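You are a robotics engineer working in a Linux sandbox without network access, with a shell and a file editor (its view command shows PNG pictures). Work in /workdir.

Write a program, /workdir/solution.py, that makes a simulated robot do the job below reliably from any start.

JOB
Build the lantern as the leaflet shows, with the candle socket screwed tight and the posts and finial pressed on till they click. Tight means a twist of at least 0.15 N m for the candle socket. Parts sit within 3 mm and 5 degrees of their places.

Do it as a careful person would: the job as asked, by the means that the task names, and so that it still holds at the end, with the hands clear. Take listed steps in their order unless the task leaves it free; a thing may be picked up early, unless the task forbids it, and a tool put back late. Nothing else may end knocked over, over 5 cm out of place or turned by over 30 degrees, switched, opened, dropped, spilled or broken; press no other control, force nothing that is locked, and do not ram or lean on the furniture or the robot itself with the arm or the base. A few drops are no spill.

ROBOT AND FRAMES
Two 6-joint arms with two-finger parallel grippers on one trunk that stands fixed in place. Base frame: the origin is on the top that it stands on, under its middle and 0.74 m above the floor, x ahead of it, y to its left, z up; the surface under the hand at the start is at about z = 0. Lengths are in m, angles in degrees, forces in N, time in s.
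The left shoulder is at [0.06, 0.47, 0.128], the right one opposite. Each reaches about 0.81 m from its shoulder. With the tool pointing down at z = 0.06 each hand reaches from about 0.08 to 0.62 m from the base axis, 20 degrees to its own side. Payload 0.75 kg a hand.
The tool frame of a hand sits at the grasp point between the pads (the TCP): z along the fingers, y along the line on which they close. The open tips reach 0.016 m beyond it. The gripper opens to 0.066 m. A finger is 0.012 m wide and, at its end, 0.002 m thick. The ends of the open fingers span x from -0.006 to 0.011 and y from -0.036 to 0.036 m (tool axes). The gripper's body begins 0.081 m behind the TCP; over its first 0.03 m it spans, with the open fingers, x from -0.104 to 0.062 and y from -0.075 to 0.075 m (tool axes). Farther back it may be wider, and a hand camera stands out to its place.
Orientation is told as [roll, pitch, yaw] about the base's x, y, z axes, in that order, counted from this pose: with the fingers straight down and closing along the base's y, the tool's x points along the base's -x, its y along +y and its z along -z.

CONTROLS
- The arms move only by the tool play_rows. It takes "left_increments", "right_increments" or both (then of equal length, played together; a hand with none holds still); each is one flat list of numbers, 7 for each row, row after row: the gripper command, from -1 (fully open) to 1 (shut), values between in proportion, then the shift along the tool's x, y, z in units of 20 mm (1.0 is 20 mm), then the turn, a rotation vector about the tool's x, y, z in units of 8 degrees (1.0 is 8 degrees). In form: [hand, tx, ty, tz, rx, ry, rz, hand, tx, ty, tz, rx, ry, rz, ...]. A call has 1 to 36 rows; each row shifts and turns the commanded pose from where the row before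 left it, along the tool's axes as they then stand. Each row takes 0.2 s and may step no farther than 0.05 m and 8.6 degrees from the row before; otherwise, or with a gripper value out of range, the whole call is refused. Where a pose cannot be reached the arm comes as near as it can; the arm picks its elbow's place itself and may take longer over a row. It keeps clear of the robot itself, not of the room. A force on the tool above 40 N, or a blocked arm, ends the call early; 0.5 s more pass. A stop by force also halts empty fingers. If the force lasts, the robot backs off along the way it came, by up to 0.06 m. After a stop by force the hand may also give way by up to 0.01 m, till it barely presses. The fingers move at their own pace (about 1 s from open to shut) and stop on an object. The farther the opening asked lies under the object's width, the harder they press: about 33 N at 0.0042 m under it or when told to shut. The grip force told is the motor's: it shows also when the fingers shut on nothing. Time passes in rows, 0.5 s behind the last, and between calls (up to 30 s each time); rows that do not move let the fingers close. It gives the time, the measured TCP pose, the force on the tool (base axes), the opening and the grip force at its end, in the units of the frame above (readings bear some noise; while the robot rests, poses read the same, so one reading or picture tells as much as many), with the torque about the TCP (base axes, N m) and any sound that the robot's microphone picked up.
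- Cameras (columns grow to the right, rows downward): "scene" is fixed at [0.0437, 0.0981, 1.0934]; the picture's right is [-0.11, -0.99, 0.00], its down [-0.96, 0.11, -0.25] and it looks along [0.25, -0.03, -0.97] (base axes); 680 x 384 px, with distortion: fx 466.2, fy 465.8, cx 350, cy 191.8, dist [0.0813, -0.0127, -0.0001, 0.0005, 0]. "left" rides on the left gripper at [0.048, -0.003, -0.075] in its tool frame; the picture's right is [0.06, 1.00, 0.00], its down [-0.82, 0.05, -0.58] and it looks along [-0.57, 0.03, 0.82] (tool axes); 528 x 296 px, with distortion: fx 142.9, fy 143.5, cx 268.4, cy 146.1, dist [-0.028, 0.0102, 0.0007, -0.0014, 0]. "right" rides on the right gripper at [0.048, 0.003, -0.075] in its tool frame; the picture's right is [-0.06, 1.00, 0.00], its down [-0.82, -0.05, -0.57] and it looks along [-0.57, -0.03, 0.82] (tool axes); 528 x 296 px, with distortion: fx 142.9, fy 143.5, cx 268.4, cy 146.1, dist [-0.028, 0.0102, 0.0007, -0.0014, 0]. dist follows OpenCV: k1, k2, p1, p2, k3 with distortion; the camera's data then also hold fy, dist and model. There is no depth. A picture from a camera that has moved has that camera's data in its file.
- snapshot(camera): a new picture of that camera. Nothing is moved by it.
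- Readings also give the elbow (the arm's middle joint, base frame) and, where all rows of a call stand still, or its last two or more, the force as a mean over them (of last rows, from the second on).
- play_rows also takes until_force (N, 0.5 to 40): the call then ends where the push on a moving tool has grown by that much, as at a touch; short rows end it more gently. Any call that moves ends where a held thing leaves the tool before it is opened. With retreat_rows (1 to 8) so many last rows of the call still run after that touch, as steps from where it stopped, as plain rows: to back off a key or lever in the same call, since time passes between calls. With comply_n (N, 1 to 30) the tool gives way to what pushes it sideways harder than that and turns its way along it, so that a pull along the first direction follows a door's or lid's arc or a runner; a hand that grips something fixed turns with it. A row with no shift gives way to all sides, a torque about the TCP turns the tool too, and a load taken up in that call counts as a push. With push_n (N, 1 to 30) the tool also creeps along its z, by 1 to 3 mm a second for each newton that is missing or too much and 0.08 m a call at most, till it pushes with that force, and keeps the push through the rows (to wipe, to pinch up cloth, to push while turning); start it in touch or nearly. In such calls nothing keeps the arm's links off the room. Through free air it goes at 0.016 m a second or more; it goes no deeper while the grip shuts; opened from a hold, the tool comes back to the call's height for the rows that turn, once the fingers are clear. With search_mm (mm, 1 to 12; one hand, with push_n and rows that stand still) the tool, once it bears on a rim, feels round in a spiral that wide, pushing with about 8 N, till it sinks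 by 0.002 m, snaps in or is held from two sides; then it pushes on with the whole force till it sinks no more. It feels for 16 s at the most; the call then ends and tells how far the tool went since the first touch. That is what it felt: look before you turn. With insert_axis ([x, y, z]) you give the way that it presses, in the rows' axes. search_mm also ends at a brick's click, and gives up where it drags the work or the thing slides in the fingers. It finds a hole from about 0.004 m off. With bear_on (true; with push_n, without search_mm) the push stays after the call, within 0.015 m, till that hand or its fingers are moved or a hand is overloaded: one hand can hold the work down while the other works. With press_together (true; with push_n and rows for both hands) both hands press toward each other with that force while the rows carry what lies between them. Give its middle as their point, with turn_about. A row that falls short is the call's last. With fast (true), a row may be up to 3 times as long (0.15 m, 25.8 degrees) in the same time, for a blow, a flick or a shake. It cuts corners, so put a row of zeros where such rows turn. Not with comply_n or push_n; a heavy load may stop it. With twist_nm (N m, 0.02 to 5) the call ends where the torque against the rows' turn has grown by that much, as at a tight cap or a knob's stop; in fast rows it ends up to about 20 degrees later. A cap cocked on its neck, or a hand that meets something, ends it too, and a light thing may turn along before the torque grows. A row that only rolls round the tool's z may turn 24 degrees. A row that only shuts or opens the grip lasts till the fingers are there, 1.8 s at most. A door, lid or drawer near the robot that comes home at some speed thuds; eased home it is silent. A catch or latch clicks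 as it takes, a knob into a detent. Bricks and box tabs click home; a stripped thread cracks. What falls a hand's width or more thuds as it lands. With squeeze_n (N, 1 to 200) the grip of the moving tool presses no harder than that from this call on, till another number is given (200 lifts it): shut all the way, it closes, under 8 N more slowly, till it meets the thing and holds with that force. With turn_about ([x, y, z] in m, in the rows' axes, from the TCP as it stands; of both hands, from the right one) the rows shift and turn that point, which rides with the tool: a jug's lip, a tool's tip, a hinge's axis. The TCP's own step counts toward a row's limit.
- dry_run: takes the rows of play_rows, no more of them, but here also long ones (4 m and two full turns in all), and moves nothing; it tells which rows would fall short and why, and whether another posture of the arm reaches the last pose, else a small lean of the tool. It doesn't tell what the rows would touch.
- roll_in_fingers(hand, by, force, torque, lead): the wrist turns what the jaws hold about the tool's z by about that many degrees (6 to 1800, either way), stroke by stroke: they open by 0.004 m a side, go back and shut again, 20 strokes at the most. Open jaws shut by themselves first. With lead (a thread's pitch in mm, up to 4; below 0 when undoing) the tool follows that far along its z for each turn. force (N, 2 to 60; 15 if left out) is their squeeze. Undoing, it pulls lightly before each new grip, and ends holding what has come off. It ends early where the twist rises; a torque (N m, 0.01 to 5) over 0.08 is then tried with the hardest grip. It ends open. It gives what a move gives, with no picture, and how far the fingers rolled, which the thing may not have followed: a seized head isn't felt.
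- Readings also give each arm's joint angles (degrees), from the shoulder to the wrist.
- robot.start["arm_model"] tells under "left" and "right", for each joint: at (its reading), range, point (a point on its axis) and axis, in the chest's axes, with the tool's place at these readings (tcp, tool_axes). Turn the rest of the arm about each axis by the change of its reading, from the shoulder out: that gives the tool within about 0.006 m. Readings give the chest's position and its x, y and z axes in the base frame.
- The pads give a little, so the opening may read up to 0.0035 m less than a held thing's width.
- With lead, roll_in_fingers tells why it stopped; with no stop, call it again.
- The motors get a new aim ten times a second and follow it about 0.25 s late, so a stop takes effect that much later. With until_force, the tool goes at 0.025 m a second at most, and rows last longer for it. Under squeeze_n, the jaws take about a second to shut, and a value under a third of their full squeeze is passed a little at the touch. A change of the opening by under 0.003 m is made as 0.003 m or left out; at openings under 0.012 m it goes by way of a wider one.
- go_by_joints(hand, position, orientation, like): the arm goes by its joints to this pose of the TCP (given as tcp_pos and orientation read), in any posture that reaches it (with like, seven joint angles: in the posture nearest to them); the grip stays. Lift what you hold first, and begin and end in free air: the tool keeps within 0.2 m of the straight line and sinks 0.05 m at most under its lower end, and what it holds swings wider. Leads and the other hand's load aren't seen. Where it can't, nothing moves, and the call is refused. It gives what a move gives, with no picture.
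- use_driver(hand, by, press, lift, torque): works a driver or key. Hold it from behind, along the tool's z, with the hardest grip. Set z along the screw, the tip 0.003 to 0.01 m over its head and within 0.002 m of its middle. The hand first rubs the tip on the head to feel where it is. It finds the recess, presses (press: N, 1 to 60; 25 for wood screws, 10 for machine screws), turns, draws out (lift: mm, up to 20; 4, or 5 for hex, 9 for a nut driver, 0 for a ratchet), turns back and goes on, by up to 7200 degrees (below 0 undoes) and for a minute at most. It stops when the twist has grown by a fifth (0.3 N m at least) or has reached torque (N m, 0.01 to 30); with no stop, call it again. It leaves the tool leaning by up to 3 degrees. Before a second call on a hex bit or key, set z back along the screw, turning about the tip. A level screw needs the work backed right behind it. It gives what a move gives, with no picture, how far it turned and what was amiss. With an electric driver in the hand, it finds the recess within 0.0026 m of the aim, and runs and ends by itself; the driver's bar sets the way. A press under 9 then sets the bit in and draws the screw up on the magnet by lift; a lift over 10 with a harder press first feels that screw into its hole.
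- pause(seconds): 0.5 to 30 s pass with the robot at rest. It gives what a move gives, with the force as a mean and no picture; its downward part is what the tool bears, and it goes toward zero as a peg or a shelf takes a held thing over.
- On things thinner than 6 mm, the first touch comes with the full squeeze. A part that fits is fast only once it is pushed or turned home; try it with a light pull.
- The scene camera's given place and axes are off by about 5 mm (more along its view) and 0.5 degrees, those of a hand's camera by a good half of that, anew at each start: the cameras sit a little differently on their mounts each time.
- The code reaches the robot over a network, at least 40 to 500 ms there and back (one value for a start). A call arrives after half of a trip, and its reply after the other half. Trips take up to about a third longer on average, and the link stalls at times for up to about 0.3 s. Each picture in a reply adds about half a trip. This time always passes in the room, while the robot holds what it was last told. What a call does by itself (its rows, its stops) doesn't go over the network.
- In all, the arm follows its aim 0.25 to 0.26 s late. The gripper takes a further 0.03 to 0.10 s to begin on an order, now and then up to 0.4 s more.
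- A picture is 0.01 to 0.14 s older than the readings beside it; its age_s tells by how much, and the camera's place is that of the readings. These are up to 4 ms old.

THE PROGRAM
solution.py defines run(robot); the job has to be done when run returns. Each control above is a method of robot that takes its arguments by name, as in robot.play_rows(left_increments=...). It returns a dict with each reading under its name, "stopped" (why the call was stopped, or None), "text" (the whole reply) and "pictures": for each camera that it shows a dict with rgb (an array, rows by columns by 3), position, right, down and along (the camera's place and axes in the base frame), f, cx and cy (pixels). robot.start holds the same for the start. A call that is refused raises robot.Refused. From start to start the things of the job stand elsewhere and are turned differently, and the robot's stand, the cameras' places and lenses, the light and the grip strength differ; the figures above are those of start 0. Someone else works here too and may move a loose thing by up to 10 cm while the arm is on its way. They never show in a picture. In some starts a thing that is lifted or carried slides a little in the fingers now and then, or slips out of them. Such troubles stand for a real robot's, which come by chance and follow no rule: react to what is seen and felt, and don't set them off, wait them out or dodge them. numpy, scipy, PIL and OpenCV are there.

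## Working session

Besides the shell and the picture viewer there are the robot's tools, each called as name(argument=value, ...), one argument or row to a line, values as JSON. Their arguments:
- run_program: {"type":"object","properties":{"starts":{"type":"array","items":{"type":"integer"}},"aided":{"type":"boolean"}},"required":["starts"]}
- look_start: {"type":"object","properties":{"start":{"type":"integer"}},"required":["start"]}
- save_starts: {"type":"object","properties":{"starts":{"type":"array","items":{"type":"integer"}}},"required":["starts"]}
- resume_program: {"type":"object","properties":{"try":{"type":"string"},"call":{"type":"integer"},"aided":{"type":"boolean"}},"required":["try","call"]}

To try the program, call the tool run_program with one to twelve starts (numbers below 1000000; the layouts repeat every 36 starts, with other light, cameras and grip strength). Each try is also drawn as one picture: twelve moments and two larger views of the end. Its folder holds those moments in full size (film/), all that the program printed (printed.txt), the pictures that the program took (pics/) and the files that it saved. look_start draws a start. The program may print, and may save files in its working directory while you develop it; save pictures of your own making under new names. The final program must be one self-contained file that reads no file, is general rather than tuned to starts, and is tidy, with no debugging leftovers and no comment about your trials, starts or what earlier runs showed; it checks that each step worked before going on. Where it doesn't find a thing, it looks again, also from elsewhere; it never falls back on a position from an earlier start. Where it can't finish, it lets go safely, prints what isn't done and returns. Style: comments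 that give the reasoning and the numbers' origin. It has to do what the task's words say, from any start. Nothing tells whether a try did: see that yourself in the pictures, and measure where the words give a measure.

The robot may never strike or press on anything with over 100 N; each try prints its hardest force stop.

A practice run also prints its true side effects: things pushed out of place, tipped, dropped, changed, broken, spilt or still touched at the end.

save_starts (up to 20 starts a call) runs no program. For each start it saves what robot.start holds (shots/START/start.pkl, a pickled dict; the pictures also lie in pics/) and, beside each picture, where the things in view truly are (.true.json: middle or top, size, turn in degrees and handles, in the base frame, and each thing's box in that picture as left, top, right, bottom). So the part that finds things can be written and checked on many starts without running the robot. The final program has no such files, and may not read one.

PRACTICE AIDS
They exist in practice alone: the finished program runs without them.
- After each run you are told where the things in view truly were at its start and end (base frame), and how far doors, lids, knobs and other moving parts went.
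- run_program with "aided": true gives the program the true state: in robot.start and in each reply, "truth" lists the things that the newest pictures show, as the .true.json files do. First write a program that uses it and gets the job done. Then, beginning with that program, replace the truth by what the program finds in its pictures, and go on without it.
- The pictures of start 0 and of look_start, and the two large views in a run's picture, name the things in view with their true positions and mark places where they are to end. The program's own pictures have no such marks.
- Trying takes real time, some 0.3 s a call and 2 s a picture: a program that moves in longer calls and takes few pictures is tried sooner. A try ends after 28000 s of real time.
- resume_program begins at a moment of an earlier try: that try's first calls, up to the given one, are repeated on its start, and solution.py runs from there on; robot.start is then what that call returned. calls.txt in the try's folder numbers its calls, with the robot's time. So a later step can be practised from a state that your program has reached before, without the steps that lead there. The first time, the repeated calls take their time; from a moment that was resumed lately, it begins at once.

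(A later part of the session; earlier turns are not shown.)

```bash
cd /workdir && cat src/30_vision.py
```

```text
# ---------------------------------------------------------------------------------- pictures

class Picture:
    def __init__(self, camera, data):
        self.camera = camera
        left, _, right = np.linalg.svd(np.array([data["right"], data["down"], data["along"]]).T)
        self.given = pose(data["position"], left @ right)
        self.focal = np.array([data["f"], data.get("fy", data["f"])])
        self.centre = np.array([data["cx"], data["cy"]])
        self.dist = np.array(data.get("dist", [0] * 5), float)
        self.rgb = np.asarray(data["rgb"], np.float32)
        self.size = np.array(self.rgb.shape[1::-1])
        self.tint = self.tints(0.6)

    def tints(self, blur):
        """The three colour measures of the palette. Their steps across an edge do not depend on the
        light's strength or cast; the 12 keeps the grain of dark pixels from counting as colour."""
        r, g, b = np.moveaxis(np.log(cv2.GaussianBlur(self.rgb, (0, 0), blur) + 12), 2, 0)
        return np.dstack([g, r - g, g - b])

    def pixels(self, points):
        """Where points given in the camera's frame show."""
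        x, y = np.moveaxis(points[..., :2] / np.maximum(points[..., 2:], 1e-3), -1, 0)
        r2 = np.minimum(x * x + y * y, 6)
        k1, k2, p1, p2, k3 = self.dist
        gain = 1 + r2 * (k1 + r2 * (k2 + r2 * k3))
        return np.stack([x * gain + 2 * p1 * x * y + p2 * (r2 + 2 * x * x),
                         y * gain + p1 * (r2 + 2 * y * y) + 2 * p2 * x * y], -1) * self.focal + self.centre

    def rays(self, pixels):
        """Unit directions of pixels, in the camera's frame."""
        matrix = np.array([[self.focal[0], 0, self.centre[0]], [0, self.focal[1], self.centre[1]], [0, 0, 1]])
        flat = cv2.undistortPointsIter(np.asarray(pixels, float).reshape(-1, 1, 2), matrix, self.dist,
                                       None, None, (cv2.TERM_CRITERIA_COUNT, 12, 0)).reshape(-1, 2)
        return unit(np.c_[flat, np.ones(len(flat))])

    def inside(self, pixels, margin=4):
        return ((pixels > margin) & (pixels < self.size - 1 - margin)).all(axis=-1)


def sample(image, pixels, mode=cv2.INTER_LINEAR):
    """Values of an image at a two-dimensional array of pixels."""
    return cv2.remap(image, pixels.astype(np.float32), None, mode, borderMode=cv2.BORDER_REPLICATE)


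def step_tests():
    """For each pair of materials, the weights that turn the colour step between them into 1 and no
    step into 0 (Fisher's discriminant), and whether the two differ enough to tell its sign."""
    mean, spread = (np.array([entry[i] for entry in PALETTE.values()]) for i in (0, 1))
    step = mean[:, None] - mean[None]
    variance = spread[:, None] ** 2 + spread[None] ** 2
    distinct = (step**2 / variance).sum(axis=2)
    return step / variance / np.maximum(distinct, 1e-6)[..., None], distinct > 1.6**2


STEP_WEIGHTS, STEP_SIGNED = step_tests()


def first_hits(scene, eye, rays, shrink=0.0):
    """Distance to and material of what each ray meets first among (shape, pose) pairs."""
    depth, material = np.full(len(rays), np.inf), np.zeros(len(rays), int)
    for shape, frame in scene:
        offset = frame[:3, 3] - eye
        near = np.flatnonzero(np.linalg.norm(np.cross(rays, offset), axis=1) < shape.radius)
        if len(near):
            d, m = shape.cast(-offset @ frame[:3, :3], rays[near] @ frame[:3, :3], shrink)
            closer = d < depth[near]
            depth[near[closer]], material[near[closer]] = d[closer], m[closer]
    return depth, material


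class Edges:
    """The edges of one shape that a picture should show, with the colour step expected at each."""
    SIDE = 1.25     # px to either side of an edge at which its colours are read: just past the blur

    def __init__(self, picture, camera, shape, frame, scene):
        self.picture = picture
        eye = camera[:3, 3]
        step = 2.5 * max(np.linalg.norm(frame[:3, 3] - eye) - shape.radius / 2, 0.07) / picture.focal[0]
        self.local, self.along = shape.outline(carry(inverse(frame), eye), step)
        self.index = np.arange(len(self.local))
        self.project(camera, frame)
        self.keep(picture.inside(self.pixel) & (self.seen[:, 2] > 0.015) & (self.stretch > 0.25))
        if len(self):
            rays = carry(frame, self.local) - eye
            self.keep(first_hits(scene, eye, unit(rays), 0.3 * MM)[0] > np.linalg.norm(rays, axis=1))
        self.signed, self.weights = np.zeros(len(self), bool), np.zeros((len(self), 3))
        self.crease = self.signed
        if len(self):
            sides = np.vstack([self.pixel + self.SIDE * self.normal, self.pixel - self.SIDE * self.normal])
            a, b = first_hits(scene, eye, picture.rays(sides) @ camera[:3, :3].T)[1].reshape(2, -1)
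            self.signed, self.weights, self.crease = STEP_SIGNED[a, b], STEP_WEIGHTS[a, b], a == b
            self.between = np.c_[a, b]
            own = np.isin(self.between, shape.materials).any(axis=1)
            vague = [MATERIALS.index("robot")] + [kind for kind in shape.materials if MATERIALS[kind] in MOTLEY]
            self.keep(own & ~np.isin(self.between, vague).any(axis=1) & (shape.creases | ~self.crease))

    def __len__(self):
        return len(self.local)

    def keep(self, which):
        for name, value in list(vars(self).items()):
            if isinstance(value, np.ndarray):
                setattr(self, name, value[which])

    def project(self, camera, frame):
        """Pixels and normals of the edges, and how the pixels move with a twist of the shape."""
        relative = inverse(camera) @ frame
        self.seen = carry(relative, self.local)
        self.pixel = self.picture.pixels(self.seen)
        slope = np.stack([self.picture.pixels(self.seen + 1e-5 * axis) - self.pixel
                          for axis in camera[:3, :3]], axis=2) / 1e-5
        arm = self.local @ frame[:3, :3].T
        self.motion = np.concatenate([slope, np.cross(arm[:, None], slope)], axis=2)
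        tangent = np.einsum("nij,nj->ni", slope, self.along @ frame[:3, :3].T)
        self.stretch = np.linalg.norm(tangent, axis=1) * self.seen[:, 2] / self.picture.focal[0]
        self.normal = unit(tangent)[:, ::-1] * (-1, 1)

    def response(self, tint, pixels, side):
        """How much of the expected step shows (1 is all) for rows of trial pixels, one per edge."""
        step = sample(tint, pixels + side * self.normal) - sample(tint, pixels - side * self.normal)
        # Where the sign is unknown, a step of a fifth in brightness or a tenth in hue counts in full.
        plain = np.linalg.norm(step * (5, 10, 8), axis=2)
        return np.where(self.signed, (step * self.weights).sum(axis=2), plain)

    def score(self, tint, pixels, side):
        full = np.where(self.signed, 1.0, np.where(self.crease, 0.3, 0.7))
        return np.clip(self.response(tint, pixels, side), -0.3, 1) @ full / full.sum()

    def measure(self, reach):
        """Offset in px of each edge along its normal, to a fraction of a pixel, and the trust in it."""
        offsets = np.arange(-reach - 0.75, reach + 0.76, 0.25)
        line = self.pixel + offsets[:, None, None] * self.normal
        across = 0.7 * self.normal[:, ::-1] * (1, -1)
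        colour = sum(sample(self.picture.rgb, line + k * across, cv2.INTER_CUBIC) for k in (-1, 0, 1)) / 3
        slope = np.linalg.norm(colour[4:] - colour[:-4], axis=2)
        peak = (slope[1:-1] >= slope[:-2]) & (slope[1:-1] > slope[2:])
        offsets = offsets[3:-3]
        trust = np.clip(self.response(self.picture.tint, line[3:-3], self.SIDE) / 0.6, 0, 1) * peak
        trust *= np.clip(slope[1:-1] / 8, 0, 1)     # the grain alone makes slopes of 2 to 4 levels
        best = (trust * np.sqrt(slope[1:-1]) * np.exp(-(offsets[:, None] / reach) ** 2)).argmax(axis=0)
        each = np.arange(len(self))
        before, top, after = (slope[best + k, each] for k in range(3))
        fine = 0.125 * (before - after) / np.minimum(before - 2 * top + after, -1e-6)
        return offsets[best] + np.clip(fine, -0.2, 0.2), trust[best, each]


# ---------------------------------------------------------------------------------- what is where

class Body:
    """A thing with a pose relative to its parent: the table (None), a hand, or another body."""

    def __init__(self, name, shape, block):
        self.name, self.shape, self.block = name, shape, block
        self.parent, self.local = None, None        # no pose until it is found


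class World:
    """A Kalman filter over the poses of the things and the errors of arms and cameras."""
    # Joint offsets that turn the hand by the told 2 to 6 degrees; the wrist's are the largest.
    OFFSET = np.array([1.0, 0.8, 0.8, 2.2, 1.5, 2.2]) * DEG
    # What fixed offsets do not explain (sag and play); it is forgotten as the arm moves on.
    PLAY = np.array([0.7 * MM] * 3 + [0.2 * DEG] * 3)
    MOUNT = np.array([3 * MM] * 3 + [0.3 * DEG] * 3)
    SCENE = np.array([5 * MM, 5 * MM, 10 * MM] + [0.5 * DEG] * 3)

    def __init__(self, start):
        self.state, self.spread = np.zeros(0), np.zeros((0, 0))
        self.bodies = {}
        self.random = np.random.default_rng(0)
        self.offset, self.play, self.mount, self.seat, self.joints, self.width = ({} for _ in range(6))
        for hand in HANDS:
            self.offset[hand], self.play[hand], self.mount[hand] = map(self.grow, (self.OFFSET, self.PLAY, self.MOUNT))
            self.seat[hand] = inverse(read_pose(start, hand)) @ Picture(hand, start["pictures"][hand]).given
            self.joints[hand] = solve(hand, read_pose(start, hand))
            self.width[hand] = start[hand + "_width"]
        self.mount["scene"] = self.grow(self.SCENE)
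        self.seat["scene"] = Picture("scene", start["pictures"]["scene"]).given
        self.stand, self.limbs = stand_shape(), limb_shapes()

    def grow(self, sigma):
        count = len(self.state)
        self.state, self.spread = np.pad(self.state, (0, 6)), np.pad(self.spread, (0, 6))
        self.spread[count:, count:] = np.diag(np.square(sigma))
        return slice(count, count + 6)

    def add(self, name, shape):
        self.bodies[name] = Body(name, shape, self.grow(np.zeros(6)))
        return self.bodies[name]

    def put(self, body, local, sigma, parent=None):
        """Starts a body's pose afresh."""
        body.local, body.parent = local, parent
        self.spread[body.block], self.spread[:, body.block] = 0, 0
        self.loosen(body, sigma)

    def loosen(self, body, sigma):
        """Allows for a shift and a turn, in the parent's axes; what a hand holds turns about the grip."""
        root = (lever(body.local[:3, 3]) if body.parent in HANDS else np.eye(6)) * sigma
        self.spread[body.block, body.block] += root @ root.T

    def read_joints(self, hand, joints):
        kept = np.exp(-np.abs(joints - self.joints[hand]).sum() / (40 * DEG))
        self.joints[hand], block = joints, self.play[hand]
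        self.state[block] *= kept
        self.spread[block] *= kept
        self.spread[:, block] *= kept
        self.spread[block, block] += np.diag(self.PLAY**2) * (1 - kept**2)

    def locate(self, thing):
        """True pose of a body, a hand's tool or the table, and how it twists with the state."""
        slopes = np.zeros((6, len(self.state)))
        if thing is None:
            return np.eye(4), slopes
        if thing in HANDS:
            joints = self.joints[thing] + self.state[self.offset[thing]]
            slopes[:, self.offset[thing]], slopes[:, self.play[thing]] = jacobian(thing, joints), np.eye(6)
            return nudged(forward(thing, joints), self.state[self.play[thing]]), slopes
        return self.riding(thing.parent, thing.local, thing.block)

    def riding(self, parent, local, block):
        carrier, slopes = self.locate(parent)
        frame = carrier @ local
        slopes = lever(frame[:3, 3] - carrier[:3, 3]) @ slopes
        slopes[:, block] += both(carrier[:3, :3])
        return frame, slopes

    def camera(self, name):
        block = self.mount[name]
        return self.riding(name if name in HANDS else None, nudged(self.seat[name], self.state[block]), block)

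    def pose(self, thing):
        return self.locate(thing)[0]

    def relative(self, thing, other):
        """Slopes of one (pose, slopes) pair's twist against another's, in the base frame's axes."""
        return thing[1] - lever(thing[0][:3, 3] - other[0][:3, 3]) @ other[1]

    def hand_over(self, body, parent, sigma):
        """Gives a body a new parent where it now is; sigma is how far it may shift as that happens."""
        own, carrier = self.locate(body), self.locate(parent)
        change = np.eye(len(self.state))
        change[body.block] = both(carrier[0][:3, :3].T) @ self.relative(own, carrier)
        self.spread = change @ self.spread @ change.T
        body.local, body.parent = inverse(carrier[0]) @ own[0], parent
        self.loosen(body, sigma)

    def correct(self, change):
        self.state += change
        for body in self.bodies.values():
            if body.local is not None:
                body.local = nudged(body.local, change[body.block])

    def joints_for(self, hand, tool):
        """The joint readings at which the tool truly has this pose."""
        play, tool = self.state[self.play[hand]], np.array(tool)
        tool[..., :3, :3] = spin(-play[3:]) @ tool[..., :3, :3]
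        tool[..., :3, 3] -= play[:3]
        return solve(hand, tool) - self.state[self.offset[hand]]

    def links(self, hand, joints):
        return links(hand, joints + self.state[self.offset[hand]])

    def arm(self, hand, joints):
        """An arm's parts as (shape, pose) pairs."""
        return list(zip((*self.limbs, hand_shape(round(self.width[hand], 3))), self.links(hand, joints)))

    def load(self, hand):
        return next((body for body in self.bodies.values() if body.parent == hand and body.local is not None), None)

    def scene(self, arms=HANDS, without=()):
        """All that can hide or hinder something, as (shape, pose) pairs."""
        things = [(body.shape, self.pose(body)) for body in self.bodies.values()
                  if body.local is not None and body not in without]
        for hand in arms:
            things += self.arm(hand, self.joints[hand])
        return things + [(self.stand, np.eye(4))]

    def search(self, edges, covariance):
        """The twist within the uncertainty at which the edges match best. Wide steps on a blurred
        picture come first, then ever finer ones round the best trials."""
        values, vectors = np.linalg.eigh(covariance)
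        root = vectors * np.sqrt(np.maximum(values, 0))
        motion = edges.motion @ root
        wander = np.sqrt(np.square(motion).sum(axis=(1, 2)).mean())
        if wander < 0.7:
            return np.zeros(6)
        best, scale = np.zeros((1, 6)), 1.3
        while True:
            count = int(np.clip(60 * wander**2, 300, 5000)) if len(best) == 1 else 500
            trials = best[np.arange(count) % len(best)] + scale * self.random.normal(size=(count, 6))
            trials = np.vstack([best, trials])
            coarse = scale * wander > 3
            tint = edges.picture.tints(1.2) if coarse else edges.picture.tint
            pixels = edges.pixel + np.einsum("nij,tj->tni", motion, trials)
            merit = edges.score(tint, pixels, 2.0 if coarse else edges.SIDE) - 0.004 * np.square(trials).sum(axis=1)
            best = trials[np.argsort(-merit)[:10]]
            scale *= 0.5
            if scale * wander < 0.3:
                return root @ best[0]

    def observe(self, picture, body, arms=HANDS, least=0.55):
        """Fits a body's edges to a picture and, if they match, lets the filter learn from it.
        Returns the share of edges that matched, or None if too little of the body is in view."""
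        def view():
            camera, own = self.camera(picture.camera), self.locate(body)
            return camera[0], own[0], self.relative(own, camera)

        def visible(camera, frame):
            return Edges(picture, camera, body.shape, frame, self.scene(arms))

        camera, frame, slopes = view()
        edges = visible(camera, frame)
        if np.sum(~edges.crease) < 10:
            return None
        saved = self.state.copy(), [other.local for other in self.bodies.values()]
        covariance = slopes @ self.spread @ slopes.T + 1e-13 * np.eye(6)
        edges.keep(self.random.permutation(len(edges))[:150])
        total = self.spread @ slopes.T @ np.linalg.solve(covariance, self.search(edges, covariance))
        self.correct(total)
        camera, frame, slopes = view()
        edges = visible(camera, frame)
        share = 0.0
        for reach in (2.5, 2.0, 1.5, 1.5) if np.sum(~edges.crease) >= 10 else ():
            offset, trust = edges.measure(reach)
            rows = np.einsum("ni,nij->nj", edges.normal, edges.motion)
            covariance = slopes @ self.spread @ slopes.T + 1e-13 * np.eye(6)
            # One edge point is good to 0.3 px, but neighbours err alike: 40 of them count at most.
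            trust = trust * np.where(edges.crease, 0.4, 1)
            weight = trust / 0.3**2 / max(1, trust.sum() / 40)
            twist = np.zeros(6)
            for _ in range(4):
                robust = weight / (1 + ((offset - rows @ twist) / (0.25 * reach)) ** 2)
                information = rows.T @ (robust[:, None] * rows)
                pull = np.linalg.solve(np.eye(6) + information @ covariance,
                                       rows.T @ (robust * (offset + rows @ slopes @ total)))
                twist = covariance @ pull - slopes @ total
            change = self.spread @ slopes.T @ pull - total
            total = total + change
            self.correct(change)
            share = np.mean(((np.abs(offset - rows @ twist) < 0.8) & (trust > 0.35))[~edges.crease])
            camera, frame, slopes = view()
            edges.project(camera, frame)
        # A fit over 6 sigma from what was known is taken for a false match.
        if share < least or pull @ covariance @ pull > 36:
            self.state = saved[0]
            for other, local in zip(self.bodies.values(), saved[1]):
                other.local = local
            return min(share, 0.99 * least)
        gain = self.spread @ slopes.T
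        self.spread = self.spread - gain @ np.linalg.solve(np.eye(6) + information @ covariance, information) @ gain.T
        self.spread = (self.spread + self.spread.T) / 2
        return share


def read_pose(reply, hand):
    axes = Rotation.from_euler("xyz", reply[hand + "_orientation"], degrees=True).as_matrix()
    return pose(reply[hand + "_tcp_pos"], axes @ FINGERS_DOWN)
```

```bash
cd /workdir && cat src/40_motion.py
```

```text
# ---------------------------------------------------------------------------------- keeping clear

OPEN = 66 * MM


@functools.lru_cache(None)
def finger_balls(width):
    """Balls (x, y, z, radius) that fill the two tapering fingers, in the tool frame."""
    balls = []
    for z in (15, 10, 3, -6, -18, -32, -48, -62):
        radius = np.interp(z, (-55, -35, -15, 5, 16), (25, 23, 15.5, 7, 2)) / 2
        near, far = np.interp(z, (-62, -40, 16), (26, 20, 8.3)), np.interp(z, (-55, 16), (-28, -1.5))
        for x, side in itertools.product(np.linspace(far + 0.7 * radius, near - 0.7 * radius, 3), (1, -1)):
            balls.append((x, side * (width / MM / 2 + radius), z, radius))
    return np.array(balls) * MM


# Rail, motor housing, camera and wrist, as the other hand's camera shows them, and 3 mm more.
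HAND_BALLS = np.array([(x, y, -84, 16) for x in (-18, 10) for y in range(-63, 64, 18)]
                      + [(x, y, z, 19) for x in (-45, -72, -101) for y in (-11, 11) for z in (-105, -122)]
                      + [(52, 0, -81, 15), (38, 0, -104, 15)] + [(0, 0, z, 46) for z in (-130, -165, -200)]) * MM
FOREARM_BALLS = np.array([(0, 0, z, 36 if 90 < z < 200 else 52) for z in range(0, 281, 40)]) * MM
UPPER_ARM_BALLS = np.array([(0, 0, z, 52) for z in range(130, 311, 45)]) * MM


def load_balls(shape, frame):
    """Points all over a held shape, as balls without a radius."""
    points = []
    for middle, half in shape.bulk:
        size = half if len(half) == 3 else half[[0, 0, 1]]
        grid = np.array(list(itertools.product(*(np.linspace(-1, 1, 2 + int(h / 0.012)) for h in size))))
        if len(half) == 2:
            grid[:, :2] = unit(grid[:, :2])
        points.append(middle + size * grid[np.abs(grid).max(axis=1) > 0.7])
    return np.pad(carry(frame, np.vstack(points)), ((0, 0), (0, 1)))


class Room:
    """Tells how far one arm stays from the table and from a list of (shape, pose) pairs."""

    def __init__(self, world, hand, things, width, load=None):
        self.world, self.hand = world, hand
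        self.bulk = [(carry(frame, middle), frame[:3, :3], half) for shape, frame in things
                     for middle, half in shape.bulk]
        fingers = finger_balls(round(width, 3))
        self.balls = UPPER_ARM_BALLS, FOREARM_BALLS, np.vstack([HAND_BALLS, fingers] + ([] if load is None else [load]))
        self.radius = np.vstack(self.balls)[:, 3]
        # The fingers' place is known much better than the outline of the rest, so their gaps count threefold.
        self.gain = np.ones(len(self.radius))
        first = len(UPPER_ARM_BALLS) + len(FOREARM_BALLS) + len(HAND_BALLS)
        self.gain[first:first + len(fingers)] = 3

    def clearance(self, joints):
        """The least gap for each row of joints; gaps over 5 cm are not told apart."""
        frames = self.world.links(self.hand, np.atleast_2d(joints))
        points = np.concatenate([balls[:, :3] @ frame[:, :3, :3].transpose(0, 2, 1) + frame[:, None, :3, 3]
                                 for balls, frame in zip(self.balls, frames)], axis=1)
        gap, flat = points[..., 2].flatten(), points.reshape(-1, 3)
        squares = np.square(flat).sum(axis=1)
        for middle, axes, half in self.bulk:
            near = np.flatnonzero(squares - 2 * flat @ middle + middle @ middle < (np.linalg.norm(half) + 0.1) ** 2)
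            local = np.abs((flat[near] - middle) @ axes)
            beyond = (local if len(half) == 3 else np.c_[np.hypot(local[:, 0], local[:, 1]), local[:, 2]]) - half
            distance = np.linalg.norm(np.maximum(beyond, 0), axis=1) + np.minimum(beyond.max(axis=1), 0)
            gap[near] = np.minimum(gap[near], distance)
        return np.minimum(((gap.reshape(points.shape[:2]) - self.radius) * self.gain).min(axis=1), 0.05)

    def route(self, start, goal):
        """Joint waypoints from start to goal: straight if that is free, else up and over."""
        def lifted(joints, height):
            return solve(self.hand, raised(forward(self.hand, joints), height))

        def trials():
            yield [start, goal]
            for up, down in sorted(itertools.product((0, 0.03, 0.07, 0.12, 0.18), repeat=2), key=sum)[1:]:
                yield [start, lifted(start, up), lifted(goal, down), goal]
            random = self.world.random
            for count in range(400):
                ends = lifted(start, random.uniform(0, 0.12)), lifted(goal, random.uniform(0, 0.12))
                ways = np.linspace(*ends, 3 + count % 2)[1:-1]
                ways = ways + random.normal(size=ways.shape) * (18, 14, 14, 25, 20, 25) * DEG * (0.5 + count / 300)
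                yield [start, ends[0], *np.clip(ways - (0, 10 * DEG, 0, 0, 0, 0), JOINT_LOW, JOINT_HIGH), ends[1], goal]

        # In mid-air the arm cuts corners and trails by a centimetre or two; near the ends it may
        # be as close to things as the ends themselves are.
        ends = self.clearance(np.array([start, goal]))
        best, shortfall = None, np.inf
        for count, trial in enumerate(trials()):
            if joint_room(np.array(trial[1:-1]).reshape(-1, 6)).min(initial=0) < 0:
                continue
            path = np.vstack([start, *between(trial, 2.5 * DEG)])
            gone = np.cumsum(np.append(0, np.linalg.norm(np.diff(path, axis=0), axis=1))) * 0.3
            wanted = np.minimum(0.022, np.minimum(ends[0] + 0.25 * gone, ends[1] + 0.25 * (gone[-1] - gone)))
            gaps = self.clearance(path)
            short = (wanted - gaps).max() + (gaps < np.minimum(ends.min() - MM, 4 * MM)).any()
            if short < shortfall:
                best, shortfall = trial, short
            if shortfall < (2 + count / 25) * MM:
                return best
        raise Trouble(f"the {self.hand} arm has no free way")


def between(waypoints, step):
    """Rows of joints, no more than a step apart, that lead from the first waypoint through the rest."""
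    return [row for a, b in zip(waypoints, waypoints[1:]) if np.abs(b - a).max() > 1e-6
            for row in np.linspace(a, b, 1 + int(np.ceil(np.abs(b - a).max() / step)))[1:]]


# ---------------------------------------------------------------------------------- moving

class Arms:
    """Drives the arms to true poses, through their readings' errors and their joints' friction."""
    # A joint lags this far behind its command in the direction that it last moved (0.3 to 0.6
    # degrees in shoulder and elbow, by the load), as the readings show after moves to and fro.
    LAG = np.array([0.28, 0.45, 0.38, 0.05, 0.05, 0.28]) * DEG

    def __init__(self, robot, world):
        self.robot, self.world = robot, world
        self.reply = robot.start
        self.opening = dict.fromkeys(HANDS, OPEN)
        self.aim = dict(world.joints)       # the commanded joints, as far as they are known
        self.side = {hand: np.zeros(6) for hand in HANDS}

    def call(self, control, **arguments):
        try:
            self.reply = getattr(self.robot, control)(**arguments)
        except self.robot.Refused as refusal:
            raise Trouble(f"{control} was refused: {refusal}") from None
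        for hand in HANDS:
            self.world.read_joints(hand, solve(hand, read_pose(self.reply, hand)))
            self.world.width[hand] = self.reply[hand + "_width"]
        return self.reply

    def play(self, hand, aims, **options):
        """Plays one row for each row of joints, or more where the step is too long for one."""
        rows, last = [], forward(hand, self.aim[hand])
        for tool in forward(hand, np.array(aims)):
            step = inverse(last) @ tool
            shift, twist = step[:3, 3], spin_of(step[:3, :3])
            count = int(max(np.linalg.norm(shift) / 0.048, np.linalg.norm(twist) / (8.4 * DEG))) + 1
            rows += [[1 - 2 * self.opening[hand] / OPEN, *(shift @ spin(twist * k / count) / count / 0.02),
                      *(twist / count / (8 * DEG))] for k in range(count)]
            last = tool
        for first in range(0, len(rows), 36):
            self.call("play_rows", **{hand + "_increments": np.ravel(rows[first:first + 36]).tolist()}, **options)
            if self.reply["stopped"]:
                break
        self.aim[hand] = aims[-1]
        if self.reply["stopped"] or "push_n" in options:
            self.anchor(hand, np.zeros(6))
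        return self.reply

    def anchor(self, hand, side):
        """Takes the command to be where the readings and the joints' last directions put it."""
        self.aim[hand], self.side[hand] = self.world.joints[hand] + side * self.LAG, side

    def run_up(self, hand, aim, side):
        """Rows that come to the aim with every joint moving to a given side. The friction's lag is
        then the same each time, and a correction of the aim moves the arm by just that much."""
        self.side[hand] = side
        return [aim - 2.8 * side * self.LAG] * 2 + [aim] * 3

    def sinking(self, hand, tool):
        """The sides to which the joints move as the tool goes down."""
        return np.where(self.world.joints_for(hand, raised(tool, -0.01)) > self.world.joints_for(hand, tool), 1.0, -1.0)

    def room(self, hand):
        world, load = self.world, self.world.load(hand)
        return Room(world, hand, world.scene([OTHER[hand]], [load]), max(world.width[hand], self.opening[hand]),
                    None if load is None else load_balls(load.shape, load.local))

    def free(self, reply):
        if reply["stopped"]:
            raise Trouble(f"a move was cut short: {reply['stopped']}")

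    def travel(self, hand, tool):
        """Goes to a pose round whatever is in the way, ready to sink from there."""
        goal, side = self.world.joints_for(hand, tool), self.sinking(hand, tool)
        if joint_room(goal) < -3 * DEG:
            raise Trouble(f"the {hand} arm does not reach")
        route = self.room(hand).route(self.world.joints[hand], goal)
        self.free(self.play(hand, between(route, 6 * DEG)[:-1] + self.run_up(hand, goal + side * self.LAG, side)))
        self.anchor(hand, side)

    def settle(self, hand, tool, near=0.4 * MM):
        """Moves straight to a pose close by until the readings are within a tolerance of it."""
        goal, side = self.world.joints_for(hand, tool), self.sinking(hand, tool)
        for _ in range(3):
            distance, angle = miss(self.world.pose(hand), tool)
            if distance < near and angle < near / 0.15 and (side == self.side[hand]).all():
                return
            aim = self.aim[hand] + goal - self.world.joints[hand] + (side - self.side[hand]) * self.LAG
            self.free(self.play(hand, between([self.aim[hand], aim], 2 * DEG)[:-1] + self.run_up(hand, aim, side)))

    def line(self, hand, tool, step):
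        """Rows straight to a pose. Joints that have to turn back get their lag made up at once."""
        start = self.world.pose(hand)
        twist = np.append(tool[:3, 3] - start[:3, 3], spin_of(tool[:3, :3] @ start[:3, :3].T))
        count = int(np.linalg.norm(twist[:3]) / step) + 1
        path = self.world.joints_for(hand, np.array([nudged(start, twist * k / count) for k in range(count + 1)]))
        rows, side = [], self.side[hand]
        lag = self.aim[hand] - path[0] - side * self.LAG
        for before, joints in zip(path, path[1:]):
            side = np.where(np.abs(joints - before) > 0.02 * DEG, np.sign(joints - before), side)
            rows.append(joints + lag + side * self.LAG)
        self.side[hand] = side
        return rows

    def slide(self, hand, tool, step=8 * MM, **options):
        rows = self.line(hand, tool, step)
        return self.play(hand, rows + rows[-1:], **options)

    def rise(self, hand, height):
        self.free(self.slide(hand, raised(self.world.pose(hand), height), 12 * MM))

    def press(self, hand, force, rows=5, **options):
        """Pushes straight down with a force, whatever way the tool leans."""
        down = -forward(hand, self.aim[hand])[2, :3]
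        return self.play(hand, [self.aim[hand]] * rows, push_n=force, insert_axis=down.tolist(), **options)

    def grip(self, hand, opening, **options):
        self.opening[hand] = opening
        return self.play(hand, [self.aim[hand]] * 3, **options)
```

```bash
cd /workdir && cat src/50_plan.py src/70_job.py
```

```text
# ---------------------------------------------------------------------------------- choosing grips

Plan = collections.namedtuple("Plan", "cost hand part grip goal")
# grips: (cost, tool pose on the part); width: of the part between the pads; opening: of the fingers
# round it; squeeze in N; lift: what frees it from where it stands; stroke: its way into its place.
Handling = collections.namedtuple("Handling", "grips width opening squeeze lift stroke")
ALL_ROUND = np.arange(24) * 15 * DEG
SQUARE = np.arange(4) * 90 * DEG
STANDOFF = 50 * MM      # how far over a grip the free travel ends: the fingers then clear every part
HOVER = 25 * MM         # and how far over the start of a stroke


def pinches(point, depth, headings, leans, middle=2.5):
    """Grips with the fingertips so many mm past a point. Upright ones are preferred: they see and
    press best. The fingers' middle lies 2.5 mm along the tool's x."""
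    return [((lean / 40) ** 2 * (1.5 if lean < 0 else 1),
             pose(np.array(point) * MM, tool_axes(towards, lean * DEG)) @ pose(np.array([-middle, 0, depth - 16]) * MM))
            for towards in headings for lean in leans]


def pane_grips():
    return [(cost + abs(along) / 40, grip) for along in (0, 14, -14, 26, -26)
            for cost, grip in pinches((along, 0, 119), 11, SQUARE[::2], range(-40, 71, 10))]


def frame_grips():
    """Across a bar, as deep as the table allows."""
    grips = []
    for side, along, lean in itertools.product(SQUARE, (0, 18, -18), range(-35, 56, 10)):
        low = 2.2 + 5 * np.cos(lean * DEG) + 5 * abs(np.sin(lean * DEG))
        grips += [(cost + abs(along) / 30, pose(axes=turn(2, side)) @ grip)
                  for cost, grip in pinches((along, 56, low), 5, SQUARE[::2], [lean])]
    return grips


def righting_grips(height, depth):
    """Grips on a lying part that lean by 90 degrees less once it stands; an even split is preferred."""
    return [(((abs(lean) - 40) / 40) ** 2, grip) for lean in range(-90, 91, 5) if abs(lean) >= 25
            for _, grip in pinches((0, 0, height), depth, SQUARE[::2], [lean])]


def handling(grips, width, spare, squeeze, lift, stroke):
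    return Handling(grips, width * MM, min((width + 2 * spare) * MM, OPEN), squeeze, lift * MM, stroke * MM)


DISH = handling(pinches((0, 0, 11), 8.3, ALL_ROUND, (0, 12, -12, 24)), 55, 6, 15, 25, 17)
LYING_SOCKET = handling(righting_grips(29, 8), 28.5, 7, 200, 30, 5)
# Screwing turns the hand round its own axis, which has to be the socket's.
SOCKET = handling(pinches((0, 0, 30), 9, ALL_ROUND, [0], middle=0), 28.5, 7, 200, 25, 15)
CANDLE = handling(pinches((0, 0, 44), 11, ALL_ROUND, (0, 15, -15, 30, 45)), 20, 8, 15, 25, 20)
POST = handling(pinches((0, 0, 114), 14, SQUARE, range(-30, 61, 10)), 23, 6, 200, 30, 15)
PANE = handling(pane_grips(), 4, 7, 200, 40, 131)
FRAME = handling(frame_grips(), 32, 7, 200, 25, 12)
ROOF = handling(pinches((0, 0, 60), 8, ALL_ROUND, range(-30, 61, 10)), 32, 7, 200, 25, 13)
FINIAL = handling(righting_grips(19.4, 8), 28, 7, 200, 30, 12)


def turned(frame, headings, cost=0.0):
    """Goals that differ by a turn about their upright axis."""
    return [(cost, frame @ pose(axes=turn(2, towards))) for towards in headings]


def strain(room, tools, heights):
    """A cost for each tool pose, also raised by some heights: 0 where the joints and the gaps are
    roomy, growing as either gets tight, infinite where it cannot be done."""
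    _, first, back = np.unique(tools.reshape(-1, 16).round(4) + 0.0, axis=0, return_index=True, return_inverse=True)
    distinct = tools.reshape(-1, 4, 4)[first]
    joints = np.array([room.world.joints_for(room.hand, raised(distinct, height)) for height in heights])
    spare = joint_room(joints).min(axis=0)
    # The wrist must not have to swing over on the way up.
    spare[np.abs(joints[-1] - joints[0]).max(axis=1) > 70 * DEG] = -1
    gap = np.where(spare > 0, 0.05, -1.0)
    for rows in joints:
        some = np.flatnonzero(gap > 0)
        if len(some):
            gap[some] = np.minimum(gap[some], room.clearance(rows[some]))
    cost = (np.maximum(1 - spare / (10 * DEG), 0) * 1.5 + np.maximum(1 - gap / (5 * MM), 0) * 4
            + np.maximum(1 - gap / (15 * MM), 0) + np.square(joints[0][:, [3, 5]] / (170 * DEG)).sum(axis=1) * 0.4)
    return np.where(gap > 0, cost, np.inf)[back.ravel()].reshape(tools.shape[:-2])


def choose(world, part, how, goals, hands=HANDS):
    """The hand, grip and goal that take a part to one of its goals with the least strain."""
    grip_cost, grips = (np.array(column) for column in zip(*how.grips))
    goal_cost, frames = (np.array(column) for column in zip(*goals))
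    best = Plan(np.inf, None, part, None, None)
    for hand in hands:
        here = Room(world, hand, world.scene(()), how.opening)
        taking = grip_cost + strain(here, world.pose(part) @ grips, (0, STANDOFF / 2, STANDOFF))
        usable = np.flatnonzero(taking < best.cost)
        if len(usable):
            there = Room(world, hand, world.scene((), [part]), how.opening)
            total = (taking[usable] + goal_cost[:, None]
                     + strain(there, frames[:, None] @ grips[usable], (0, how.stroke, max(how.stroke + HOVER, STANDOFF))))
            goal, grip = np.unravel_index(total.argmin(), total.shape)
            if total.min() < best.cost:
                best = Plan(total.min(), hand, part, grips[usable[grip]], frames[goal])
    return best


def viewpoints(world, hand, point, ranges, rises):
    """Tool poses all round a point whose camera has it just past the fingertips, with their headings."""
    tools, headings = [], []
    for towards, distance, rise in itertools.product(ALL_ROUND, ranges, rises):
        axes = tool_axes(towards, (68 - rise) * DEG)
        sight = turn(2, towards) @ turn(1, rise * DEG)[:, 0]
        tools.append(pose(point - distance * sight - axes @ world.seat[hand][:3, 3], axes))
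        headings.append(towards)
    return np.array(tools), np.array(headings)


def lookout(world, plan, how):
    """A pose from which the idle hand sees the part go into its place. The working hand's camera
    judges distance poorly, so a view across its own is best. None if there is no such pose."""
    hand, idle = plan.hand, OTHER[plan.hand]
    taking, placing = world.pose(plan.part) @ plan.grip, plan.goal @ plan.grip
    stops = [taking, raised(taking, STANDOFF), placing, raised(placing, how.stroke + HOVER + 10 * MM)]
    worker = [world.arm(hand, world.joints_for(hand, tool)) for tool in stops]
    over = raised(plan.goal, how.stroke)
    things = world.scene([hand]) + sum(worker, []) + [(plan.part.shape, raised(over, HOVER))]
    room = Room(world, idle, things, OPEN)
    tools, headings = viewpoints(world, idle, over[:3, 3], (0.2, 0.25, 0.3), (12, 25, 40))
    joints = world.joints_for(idle, tools)
    cost = strain(room, tools, [0]) + np.cos(headings - heading(placing[:3, 1]) + np.pi / 2) ** 2 * 1.5
    cost += np.linalg.norm(tools[:, :3, 3] - over[:3, 3], axis=1) * 6
    cost += np.minimum(np.abs(joints - world.joints[idle]).sum(axis=1) / (120 * DEG), 0.6)
    marks = load_balls(plan.part.shape, over)[:, :3]
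    marks = marks[np.argsort(marks[:, 2])[:len(marks) // 2]]
    screens = world.scene((), [plan.part]) + world.arm(hand, world.joints_for(hand, over @ plan.grip))
    best = np.inf, None
    for index in np.argsort(cost)[:40]:
        if cost[index] >= best[0]:
            break
        eye = (tools[index] @ world.seat[idle])[:3, 3]
        hidden = np.mean(first_hits(screens, eye, unit(marks - eye))[0] < np.linalg.norm(marks - eye, axis=1))
        total = cost[index] + 4 * hidden + max(1 - room.clearance(joints[index])[0] / 0.04, 0) * 4
        if total < best[0]:
            best = total, tools[index]
    return best[1]


# Where each part belongs, in the frame of what carries it.
DISH_PLACE = pose((0, 0, BASE_TOP))
SOCKET_PLACE = pose((0, 0, BASE_TOP + 2 * MM))
CANDLE_PLACE = pose((0, 0, 21 * MM))
POST_PLACES = [pose((POST_OFFSET * x, POST_OFFSET * y, BASE_TOP)) for x, y in CORNERS]
PANE_PLACES = [pose(axes=turn(2, side)) @ pose((POST_OFFSET, 0, BASE_TOP), turn(2, 90 * DEG)) for side in SQUARE]
FRAME_PLACE = pose((0, 0, BASE_TOP + 130 * MM))
ROOF_PLACE = pose((0, 0, 0.5 * MM))
FINIAL_PLACE = pose((0, 0, 67.5 * MM))
# The leaflet's order of the panes, and their order round the lantern, anticlockwise from above.
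PANES = ("green", "blue", "red", "yellow")
PANES_ROUND = ("red", "yellow", "blue", "green")
# ---------------------------------------------------------------------------------- the job

def doubt(shift, tilt=0.0, yaw=0.0, rise=None):
    """A pose's uncertainty from mm across and up, and degrees of tilt and yaw."""
    return np.array([shift * MM] * 2 + [(shift if rise is None else rise) * MM] + [tilt * DEG] * 2 + [yaw * DEG])


# Between flat pads a part can slide along them and swivel, but hardly anything else.
SLIDING = np.array([1 * MM, 0.15 * MM, 1 * MM, 0.25 * DEG, 1.5 * DEG, 0.25 * DEG])


class Job:
    def __init__(self, robot):
        self.robot = robot
        self.world = world = World(robot.start)
        self.arms = Arms(robot, world)
        self.base, self.dish, self.socket, self.candle, self.frame, self.roof, self.finial = (
            world.add(name, shape()) for name, shape in (
                ("base", base_shape), ("dish", dish_shape), ("socket", socket_shape), ("candle", candle_shape),
                ("frame", frame_shape), ("roof", roof_shape), ("finial", finial_shape)))
        self.holder, self.rack, self.shelves, self.leaflet = (
            world.add(name, shape()) for name, shape in (
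                ("holder", holder_shape), ("rack", rack_shape), ("shelves", shelves_shape), ("leaflet", leaflet_shape)))
        self.posts = [world.add(f"post{index}", post_shape()) for index in range(4)]
        self.panes = {colour: world.add(colour, pane_shape(colour)) for colour in PANES}
        self.fingers = world.add("fingers", None)

    # ------------------------------------------------------------------------------ looking

    def snapshot(self, camera):
        picture = Picture(camera, self.robot.snapshot(camera=camera)["pictures"][camera])
        if camera in HANDS:
            self.world.read_joints(camera, solve(camera, picture.given @ inverse(self.world.seat[camera])))
        return picture

    def see_fingers(self, picture):
        world, hand = self.world, picture.camera
        self.fingers.shape = finger_shape(world.width[hand])
        world.put(self.fingers, np.eye(4), doubt(0.25, 0.15, 0.15), hand)
        world.observe(picture, self.fingers, [OTHER[hand]])
        self.fingers.local = None

    def look(self, camera, *bodies):
        """Takes a picture and learns from the bodies in it; tells how well each one matched."""
        picture = self.snapshot(camera)
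        return {body: self.world.observe(picture, body) for body in bodies if body.local is not None}

    # ------------------------------------------------------------------------------ handling

    def plan(self, part, how, goals):
        plan = choose(self.world, part, how, goals)
        if plan.hand is None:
            raise Trouble(f"no grip takes the {part.name} to its place")
        return plan

    def take(self, plan, how):
        world, arms, hand, part = self.world, self.arms, plan.hand, plan.part
        idle = lookout(world, plan, how)
        if idle is not None and miss(world.pose(OTHER[hand]), idle)[0] > 10 * MM:
            arms.opening[OTHER[hand]] = OPEN
            arms.travel(OTHER[hand], idle)
        arms.opening[hand] = how.opening
        arms.travel(hand, raised(world.pose(part) @ plan.grip, STANDOFF))
        self.look(hand, self.base, part)
        arms.settle(hand, raised(world.pose(part) @ plan.grip, STANDOFF), 1.5 * MM)
        arms.free(arms.slide(hand, world.pose(part) @ plan.grip))
        self.look(hand, part)
        arms.settle(hand, world.pose(part) @ plan.grip, 0.7 * MM)
        arms.grip(hand, 0, squeeze_n=how.squeeze)
        if not how.width - 4 * MM < world.width[hand] < how.width + 1.5 * MM:
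            raise Trouble(f"the fingers shut to {world.width[hand] / MM:.1f} mm on the {part.name}")
        world.hand_over(part, hand, doubt(0.6, 0.6, 0.6))
        arms.rise(hand, how.lift)

    def line_up(self, part, how, carrier, place, *marks):
        """Brings a held part to just over its place, by eye."""
        world, arms, hand = self.world, self.arms, part.parent

        def tool(height):
            return raised(world.pose(carrier) @ place, height) @ inverse(part.local)

        arms.travel(hand, tool(how.stroke + HOVER))
        world.loosen(part, 2 * SLIDING)
        for _ in range(3):
            for camera in (hand, OTHER[hand]):
                self.look(camera, self.base, *marks, part)
            distance, angle = miss(world.pose(part), raised(world.pose(carrier) @ place, how.stroke + 3 * MM))
            if distance < 0.8 * MM and angle < 0.6 * DEG:
                break
            arms.settle(hand, tool(how.stroke + 3 * MM))
        return tool

    def let_go(self, part, how, carrier):
        world, arms, hand = self.world, self.arms, part.parent
        arms.grip(hand, how.opening)
        world.hand_over(part, carrier, doubt(1, 1, 1))
        arms.rise(hand, STANDOFF)
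        self.look(hand, self.base, part)

    def fit(self, part, how, carrier, places, *marks, push=None):
        world, arms = self.world, self.arms
        plan = self.plan(part, how, [(cost, world.pose(carrier) @ place) for cost, place in places])
        place = inverse(world.pose(carrier)) @ plan.goal
        self.take(plan, how)
        tool = self.line_up(part, how, carrier, place, *marks)
        arms.slide(plan.hand, tool(-1 * MM), 3 * MM, until_force=8)
        if push:
            arms.press(plan.hand, push)
        world.loosen(part, SLIDING)
        self.look(OTHER[plan.hand], self.base, part)
        self.look(plan.hand, self.base, part)
        return plan, place
```

```bash
cd /workdir && cat src/dev.py src/exp.py src/hyst.py t9.py build.py
```

```text
# ======== DEV HOOKS ========
import pickle, os, time, json
SHORT={'lantern base':'base','drip dish':'dish','lantern candle':'candle','candle socket':'socket','roof finial':'finial','tin roof':'roof','top frame':'frame','post holder':'holder','pane holder':'rack','grooved post':'post'}
DEV=dict(n=0,k=0,truth=None)
np.set_printoptions(linewidth=200,suppress=True,precision=2)
class Spy:
    def __init__(s,robot): s.r=robot;s.start=robot.start;s.Refused=robot.Refused
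    def __getattr__(s,name):
        def f(**k):
            DEV['n']+=1
            r=getattr(s.r,name)(**k)
            if 'truth' in r: DEV['truth']=r['truth']
            if name!='snapshot':
                h=k.get('hand') or ('left' if 'left_increments' in k else 'right')
                o={a:(np.round(b,2).tolist() if isinstance(b,list) else b) for a,b in k.items() if 'incre' not in a and a!='hand'}
                extra={a:b for a,b in r.items() if not any(t in a for t in('tcp_pos','orientation','force','torque','width','joint','elbow','chest','text','time','truth','pictures','stopped'))}
                print('  #%d t%.0f %s %s rows%d %s F%s w%.1f g%.0f %s %s'%(DEV['n'],r['time'],name[:4],h[0],len(k.get(h+'_increments',[]))//7,o or '',np.round(r.get(h+'_mean force',r[h+'_contact_force'])).astype(int),r[h+'_width']*1e3,r[h+'_grasp_force'],r['stopped'] or '',extra or ''))
                with open('texts.txt','a') as t: t.write('#%d %s\n%s\n'%(DEV['n'],name,r['text']))
            return r
        return f
def state_of(job):
    w=job.world;nm=lambda p:p if p is None or isinstance(p,str) else '@'+p.name
    return dict(state=w.state.copy(),spread=w.spread.copy(),bodies={k:(nm(b.parent),b.local) for k,b in w.bodies.items()},joints=dict(w.joints),width=dict(w.width),
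      arms={k:dict(getattr(job.arms,k)) for k in('aim','side','opening')},n=DEV['n'],k=DEV['k'],memo=getattr(job,'memo',None))
def restore(job,S):
    w=job.world;w.state,w.spread=S['state'].copy(),S['spread'].copy();w.joints.update(S['joints']);w.width.update(S['width'])
    for k,(p,l) in S['bodies'].items(): w.bodies[k].parent=w.bodies[p[1:]] if p and p[0]=='@' else p;w.bodies[k].local=l
    for k,v in S['arms'].items(): getattr(job.arms,k).update(v)
    if S.get('memo') is not None: job.memo=S['memo']
    DEV['n'],DEV['k']=S['n'],S['k']
def checkpoint(job,name):
    pickle.dump(state_of(job),open('cp_%s.pkl'%name,'wb'));print('== checkpoint',name,'call',DEV['n'],'cpu %.0f'%time.process_time(),flush=True)
_snap=Job.snapshot
def snap(self,camera):
    data=self.robot.snapshot(camera=camera)
    picture=Picture(camera,data['pictures'][camera])
    if camera in HANDS: self.world.read_joints(camera,solve(camera,picture.given@inverse(self.world.seat[camera])))
    DEV['k']+=1;os.makedirs('looks',exist_ok=True)
    pickle.dump((camera,data['pictures'][camera],state_of(self),data.get('truth')),open('looks/%03d.pkl'%DEV['k'],'wb'))
    return picture
Job.snapshot=snap
_look=Job.look
def look(self,camera,*bodies,**k):
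    w=self.world;before={b:(b.local.copy()) for b in bodies if b.local is not None}
    r=_look(self,camera,*bodies,**k)
    print('  look%d %s'%(DEV['k'],camera[0]),' '.join('%s:%s'%(b.name,'-' if v is None else '%.2f(%.1fmm %.1fd)'%(v,miss(before[b],b.local)[0]/MM,miss(before[b],b.local)[1]/DEG)) for b,v in r.items() if b in before))
    pickle.dump(state_of(self),open('looks/%03d_after.pkl'%DEV['k'],'wb'))
    return r
Job.look=look
def twist_txt(a,b): return '%s mm %s deg'%((a[:3,3]-b[:3,3])/MM,spin_of(a[:3,:3]@b[:3,:3].T)/DEG)
for _n in('settle','travel','slide'):
    def _w(f,n):
        def g(self,hand,tool,*a,**k):
            n0=DEV['n'];r=f(self,hand,tool,*a,**k)
            if DEV['n']>n0: print('     %s err'%n,twist_txt(self.world.pose(hand),tool))
            return r
        return g
    setattr(Arms,_n,_w(getattr(Arms,_n),_n))
_plan=Job.plan
def plan(self,part,how,goals,*a,**k):
    p=_plan(self,part,how,goals,*a,**k);lean=lambda T:int(round(np.arccos(np.clip(-T[2,2],-1,1))/DEG*(1 if T[2,0]<=1e-6 else -1)))
    print('PLAN',part.name,p.hand,'lean',lean(self.world.pose(part)@p.grip),lean(p.goal@p.grip),'cost %.1f'%p.cost);return p
Job.plan=plan
# ======== EXPERIMENT ========
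def truth_survey(job):
    import sys;sys.path.insert(0,'/workdir')
    import dev_env as D, feas
    i=int(os.getcwd().split('start')[-1].split('_')[0]);cwd=os.getcwd();os.chdir('/workdir');W=feas.world(i);os.chdir(cwd)
    w=job.world
    for k,b in W.bodies.items():
        w.put(w.bodies[k],W.pose(b),doubt(2,0.05,2,0.2) if k[:4]!='post' and k not in PANES else doubt(2,1,2,0.3))
    job.look('scene',job.base,job.frame,job.holder)
    base=w.pose(job.base)[:3,3]
    for h in HANDS:
        pic=job.snapshot(h);job.see_fingers(pic)
        job.look(h,job.base,job.frame,job.holder)
    job.arms.travel('right',pose((0.25,-0.35,0.3),tool_axes(0.5,0.3)))
    for h,az in(('left',-1),('right',1)):
        for a,lean in((0,0),(60,25),(110,10),(60,45)):
            R=tool_axes(az*a*DEG,lean*DEG);p=base+(0,0,0.27 if lean<30 else .25)-0.12*np.array([R[0,2],R[1,2],0])+(0,-az*0.1,0)
            try: job.arms.travel(h,pose(p,R))
            except Trouble as e: print(e);continue
            job.look(h,job.base,job.frame,job.holder,job.dish,job.socket,job.finial,job.candle,job.roof,*job.posts,*job.panes.values())
        job.arms.travel(h,pose((0.25,-az*0.35,0.3),tool_axes(az*0.5,0.3)))
    print({h:w.state[w.offset[h]]/DEG for h in HANDS})
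def report(job,part,carrier,place): print('  RESULT',part.name,twist_txt(job.world.pose(part),job.world.pose(carrier)@place))
def s_dish(job):
    plan,place=job.fit(job.dish,DISH,job.base,turned(DISH_PLACE,ALL_ROUND));report(job,job.dish,job.base,place)
    job.let_go(job.dish,DISH,job.base);report(job,job.dish,job.base,place)
def s_stand(job):
    plan,place=job.fit(job.socket,LYING_SOCKET,job.base,sum((turned(P,ALL_ROUND) for P in PANE_PLACES),[]));report(job,job.socket,job.base,place)
    job.let_go(job.socket,LYING_SOCKET,job.base);report(job,job.socket,job.base,place)
def s_screw(job):
    a=job.arms
    plan,place=job.fit(job.socket,SOCKET,job.base,turned(SOCKET_PLACE,ALL_ROUND),job.dish);report(job,job.socket,job.base,place)
    checkpoint(job,'onstud')
    a.press(plan.hand,6,search_mm=4);job.look(OTHER[plan.hand],job.base,job.socket);report(job,job.socket,job.base,place)
    for _ in range(2):
        r=a.call('roll_in_fingers',hand=plan.hand,by=1080,force=25,torque=0.2,lead=1.5);print(r['text'][:600])
        job.world.loosen(job.socket,3*SLIDING);job.look(OTHER[plan.hand],job.base,job.socket);report(job,job.socket,job.base,place)
    a.anchor(plan.hand,np.zeros(6));job.let_go(job.socket,SOCKET,job.base);report(job,job.socket,job.base,place)
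STEPS=[('survey',truth_survey),('dish',s_dish),('stand',s_stand),('screw',s_screw)]
RESUME=None
def run(robot):
    robot=Spy(robot);steps=STEPS
    if RESUME:
        robot.start=pickle.load(open('/workdir/runs/%s/start.pkl'%RESUME[0],'rb'));job=Job(robot);restore(job,pickle.load(open('/workdir/runs/%s/cp_%s.pkl'%RESUME[:2],'rb')))
        steps=STEPS[[n for n,_ in STEPS].index(RESUME[2]):]
    else: job=Job(robot)
    pickle.dump({k:v for k,v in robot.start.items()},open('start.pkl','wb'))
    for name,f in steps:
        f(job);checkpoint(job,name)
def run(robot):
    w=World(robot.start);a=Arms(robot,w);LOG=[]
    def both_play(aims,still=1):
        kw={}
        for h in HANDS:
            rows=[];last=forward(h,a.aim[h])
            for tool in forward(h,np.array(aims[h]+[aims[h][-1]]*still)):
                st=inverse(last)@tool;rows.append([-1,*(st[:3,3]/.02),*(spin_of(st[:3,:3])/(8*DEG))]);last=tool
            kw[h+'_increments']=np.ravel(rows).tolist();a.aim[h]=aims[h][-1]
        r=a.call('play_rows',**kw)
        return r
    for h,s in(('left',1),('right',-1)): a.travel(h,pose((0.3,0.3*s,0.3),tool_axes(-s*.5,0.2)))
    for k,(p,az,lean) in enumerate((((0.3,0.3,0.26),-30,0),((0.42,0.13,0.27),-45,10),((0.44,0.14,0.33),-40,40),((0.22,0.4,0.25),-20,0))):
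        for h,s in(('left',1),('right',-1)): a.travel(h,pose(np.array(p)*(1,s,1),tool_axes(s*az*DEG,lean*DEG)))
        q0=dict(a.aim)
        seq=[-2,0]+list(np.arange(0.15,0.5,.15))+list(np.arange(0.25,-2.1,-.2))+list(np.arange(-1.75,0.5,.2))+[-2,0,0,0,-2,0,2,0,2,0]
        for d in seq:
            r=both_play({h:between([a.aim[h],q0[h]+d*DEG],1.01*DEG) or [a.aim[h]] for h in HANDS})
            LOG.append((k,d,{h:((w.joints[h]-q0[h])/DEG,q0[h],r[h+'_contact_force'],r[h+'_ft_torque']) for h in HANDS},r['time']))
    pickle.dump(LOG,open('log.pkl','wb'))
from dev_env import *
L=pickle.load(open(sys.argv[1]+'/log.pkl','rb'))
S=230;im=np.full((S*4,S*8,3),255,np.uint8)
cols=[(0,0,255),(0,160,0),(255,0,0),(0,160,200),(200,0,200),(0,0,0)]
for k in range(4):
  for hi,h in enumerate(HANDS):
    R=[l for l in L if l[0]==k];d=np.array([l[1] for l in R]);q=np.array([l[2][h][0] for l in R])
    print(k,h,(R[0][2][h][1]/DEG).round(0))
    print('   up  ',(q[1]).round(2),q[-9].round(2),q[-7].round(2),q[-5].round(2));print('   down',q[-3].round(2),q[-1].round(2))
    for g,js in enumerate(([0],[1],[2],[3,4,5])):
      ox,oy=(hi*4+g)*S,k*S;P=lambda x,y:(int(ox+S*(x+2.3)/3.2),int(oy+S-S*(y+2.8)/3.8))
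      cv2.rectangle(im,(ox,oy),(ox+S,oy+S),(0,0,0));cv2.line(im,P(-2.3,-2.3),P(.9,.9),(200,200,200))
      for j in js:
        for i in range(1,len(d)-11): cv2.line(im,P(d[i],q[i,j]),P(d[i+1],q[i+1,j]),cols[j]);cv2.circle(im,P(d[i],q[i,j]),2,cols[j],-1)
cv2.imwrite('v/a.png',im)
import glob,sys
parts=sorted(glob.glob('/workdir/src/[0-9]*.py'))+['/workdir/src/%s.py'%a for a in sys.argv[1:]]
s='\n\n'.join(open(p).read().strip('\n')+'\n' for p in parts)
compile(s,'solution.py','exec');open('/workdir/solution.py','w').write(s);print(len(s.splitlines()),'lines')
```

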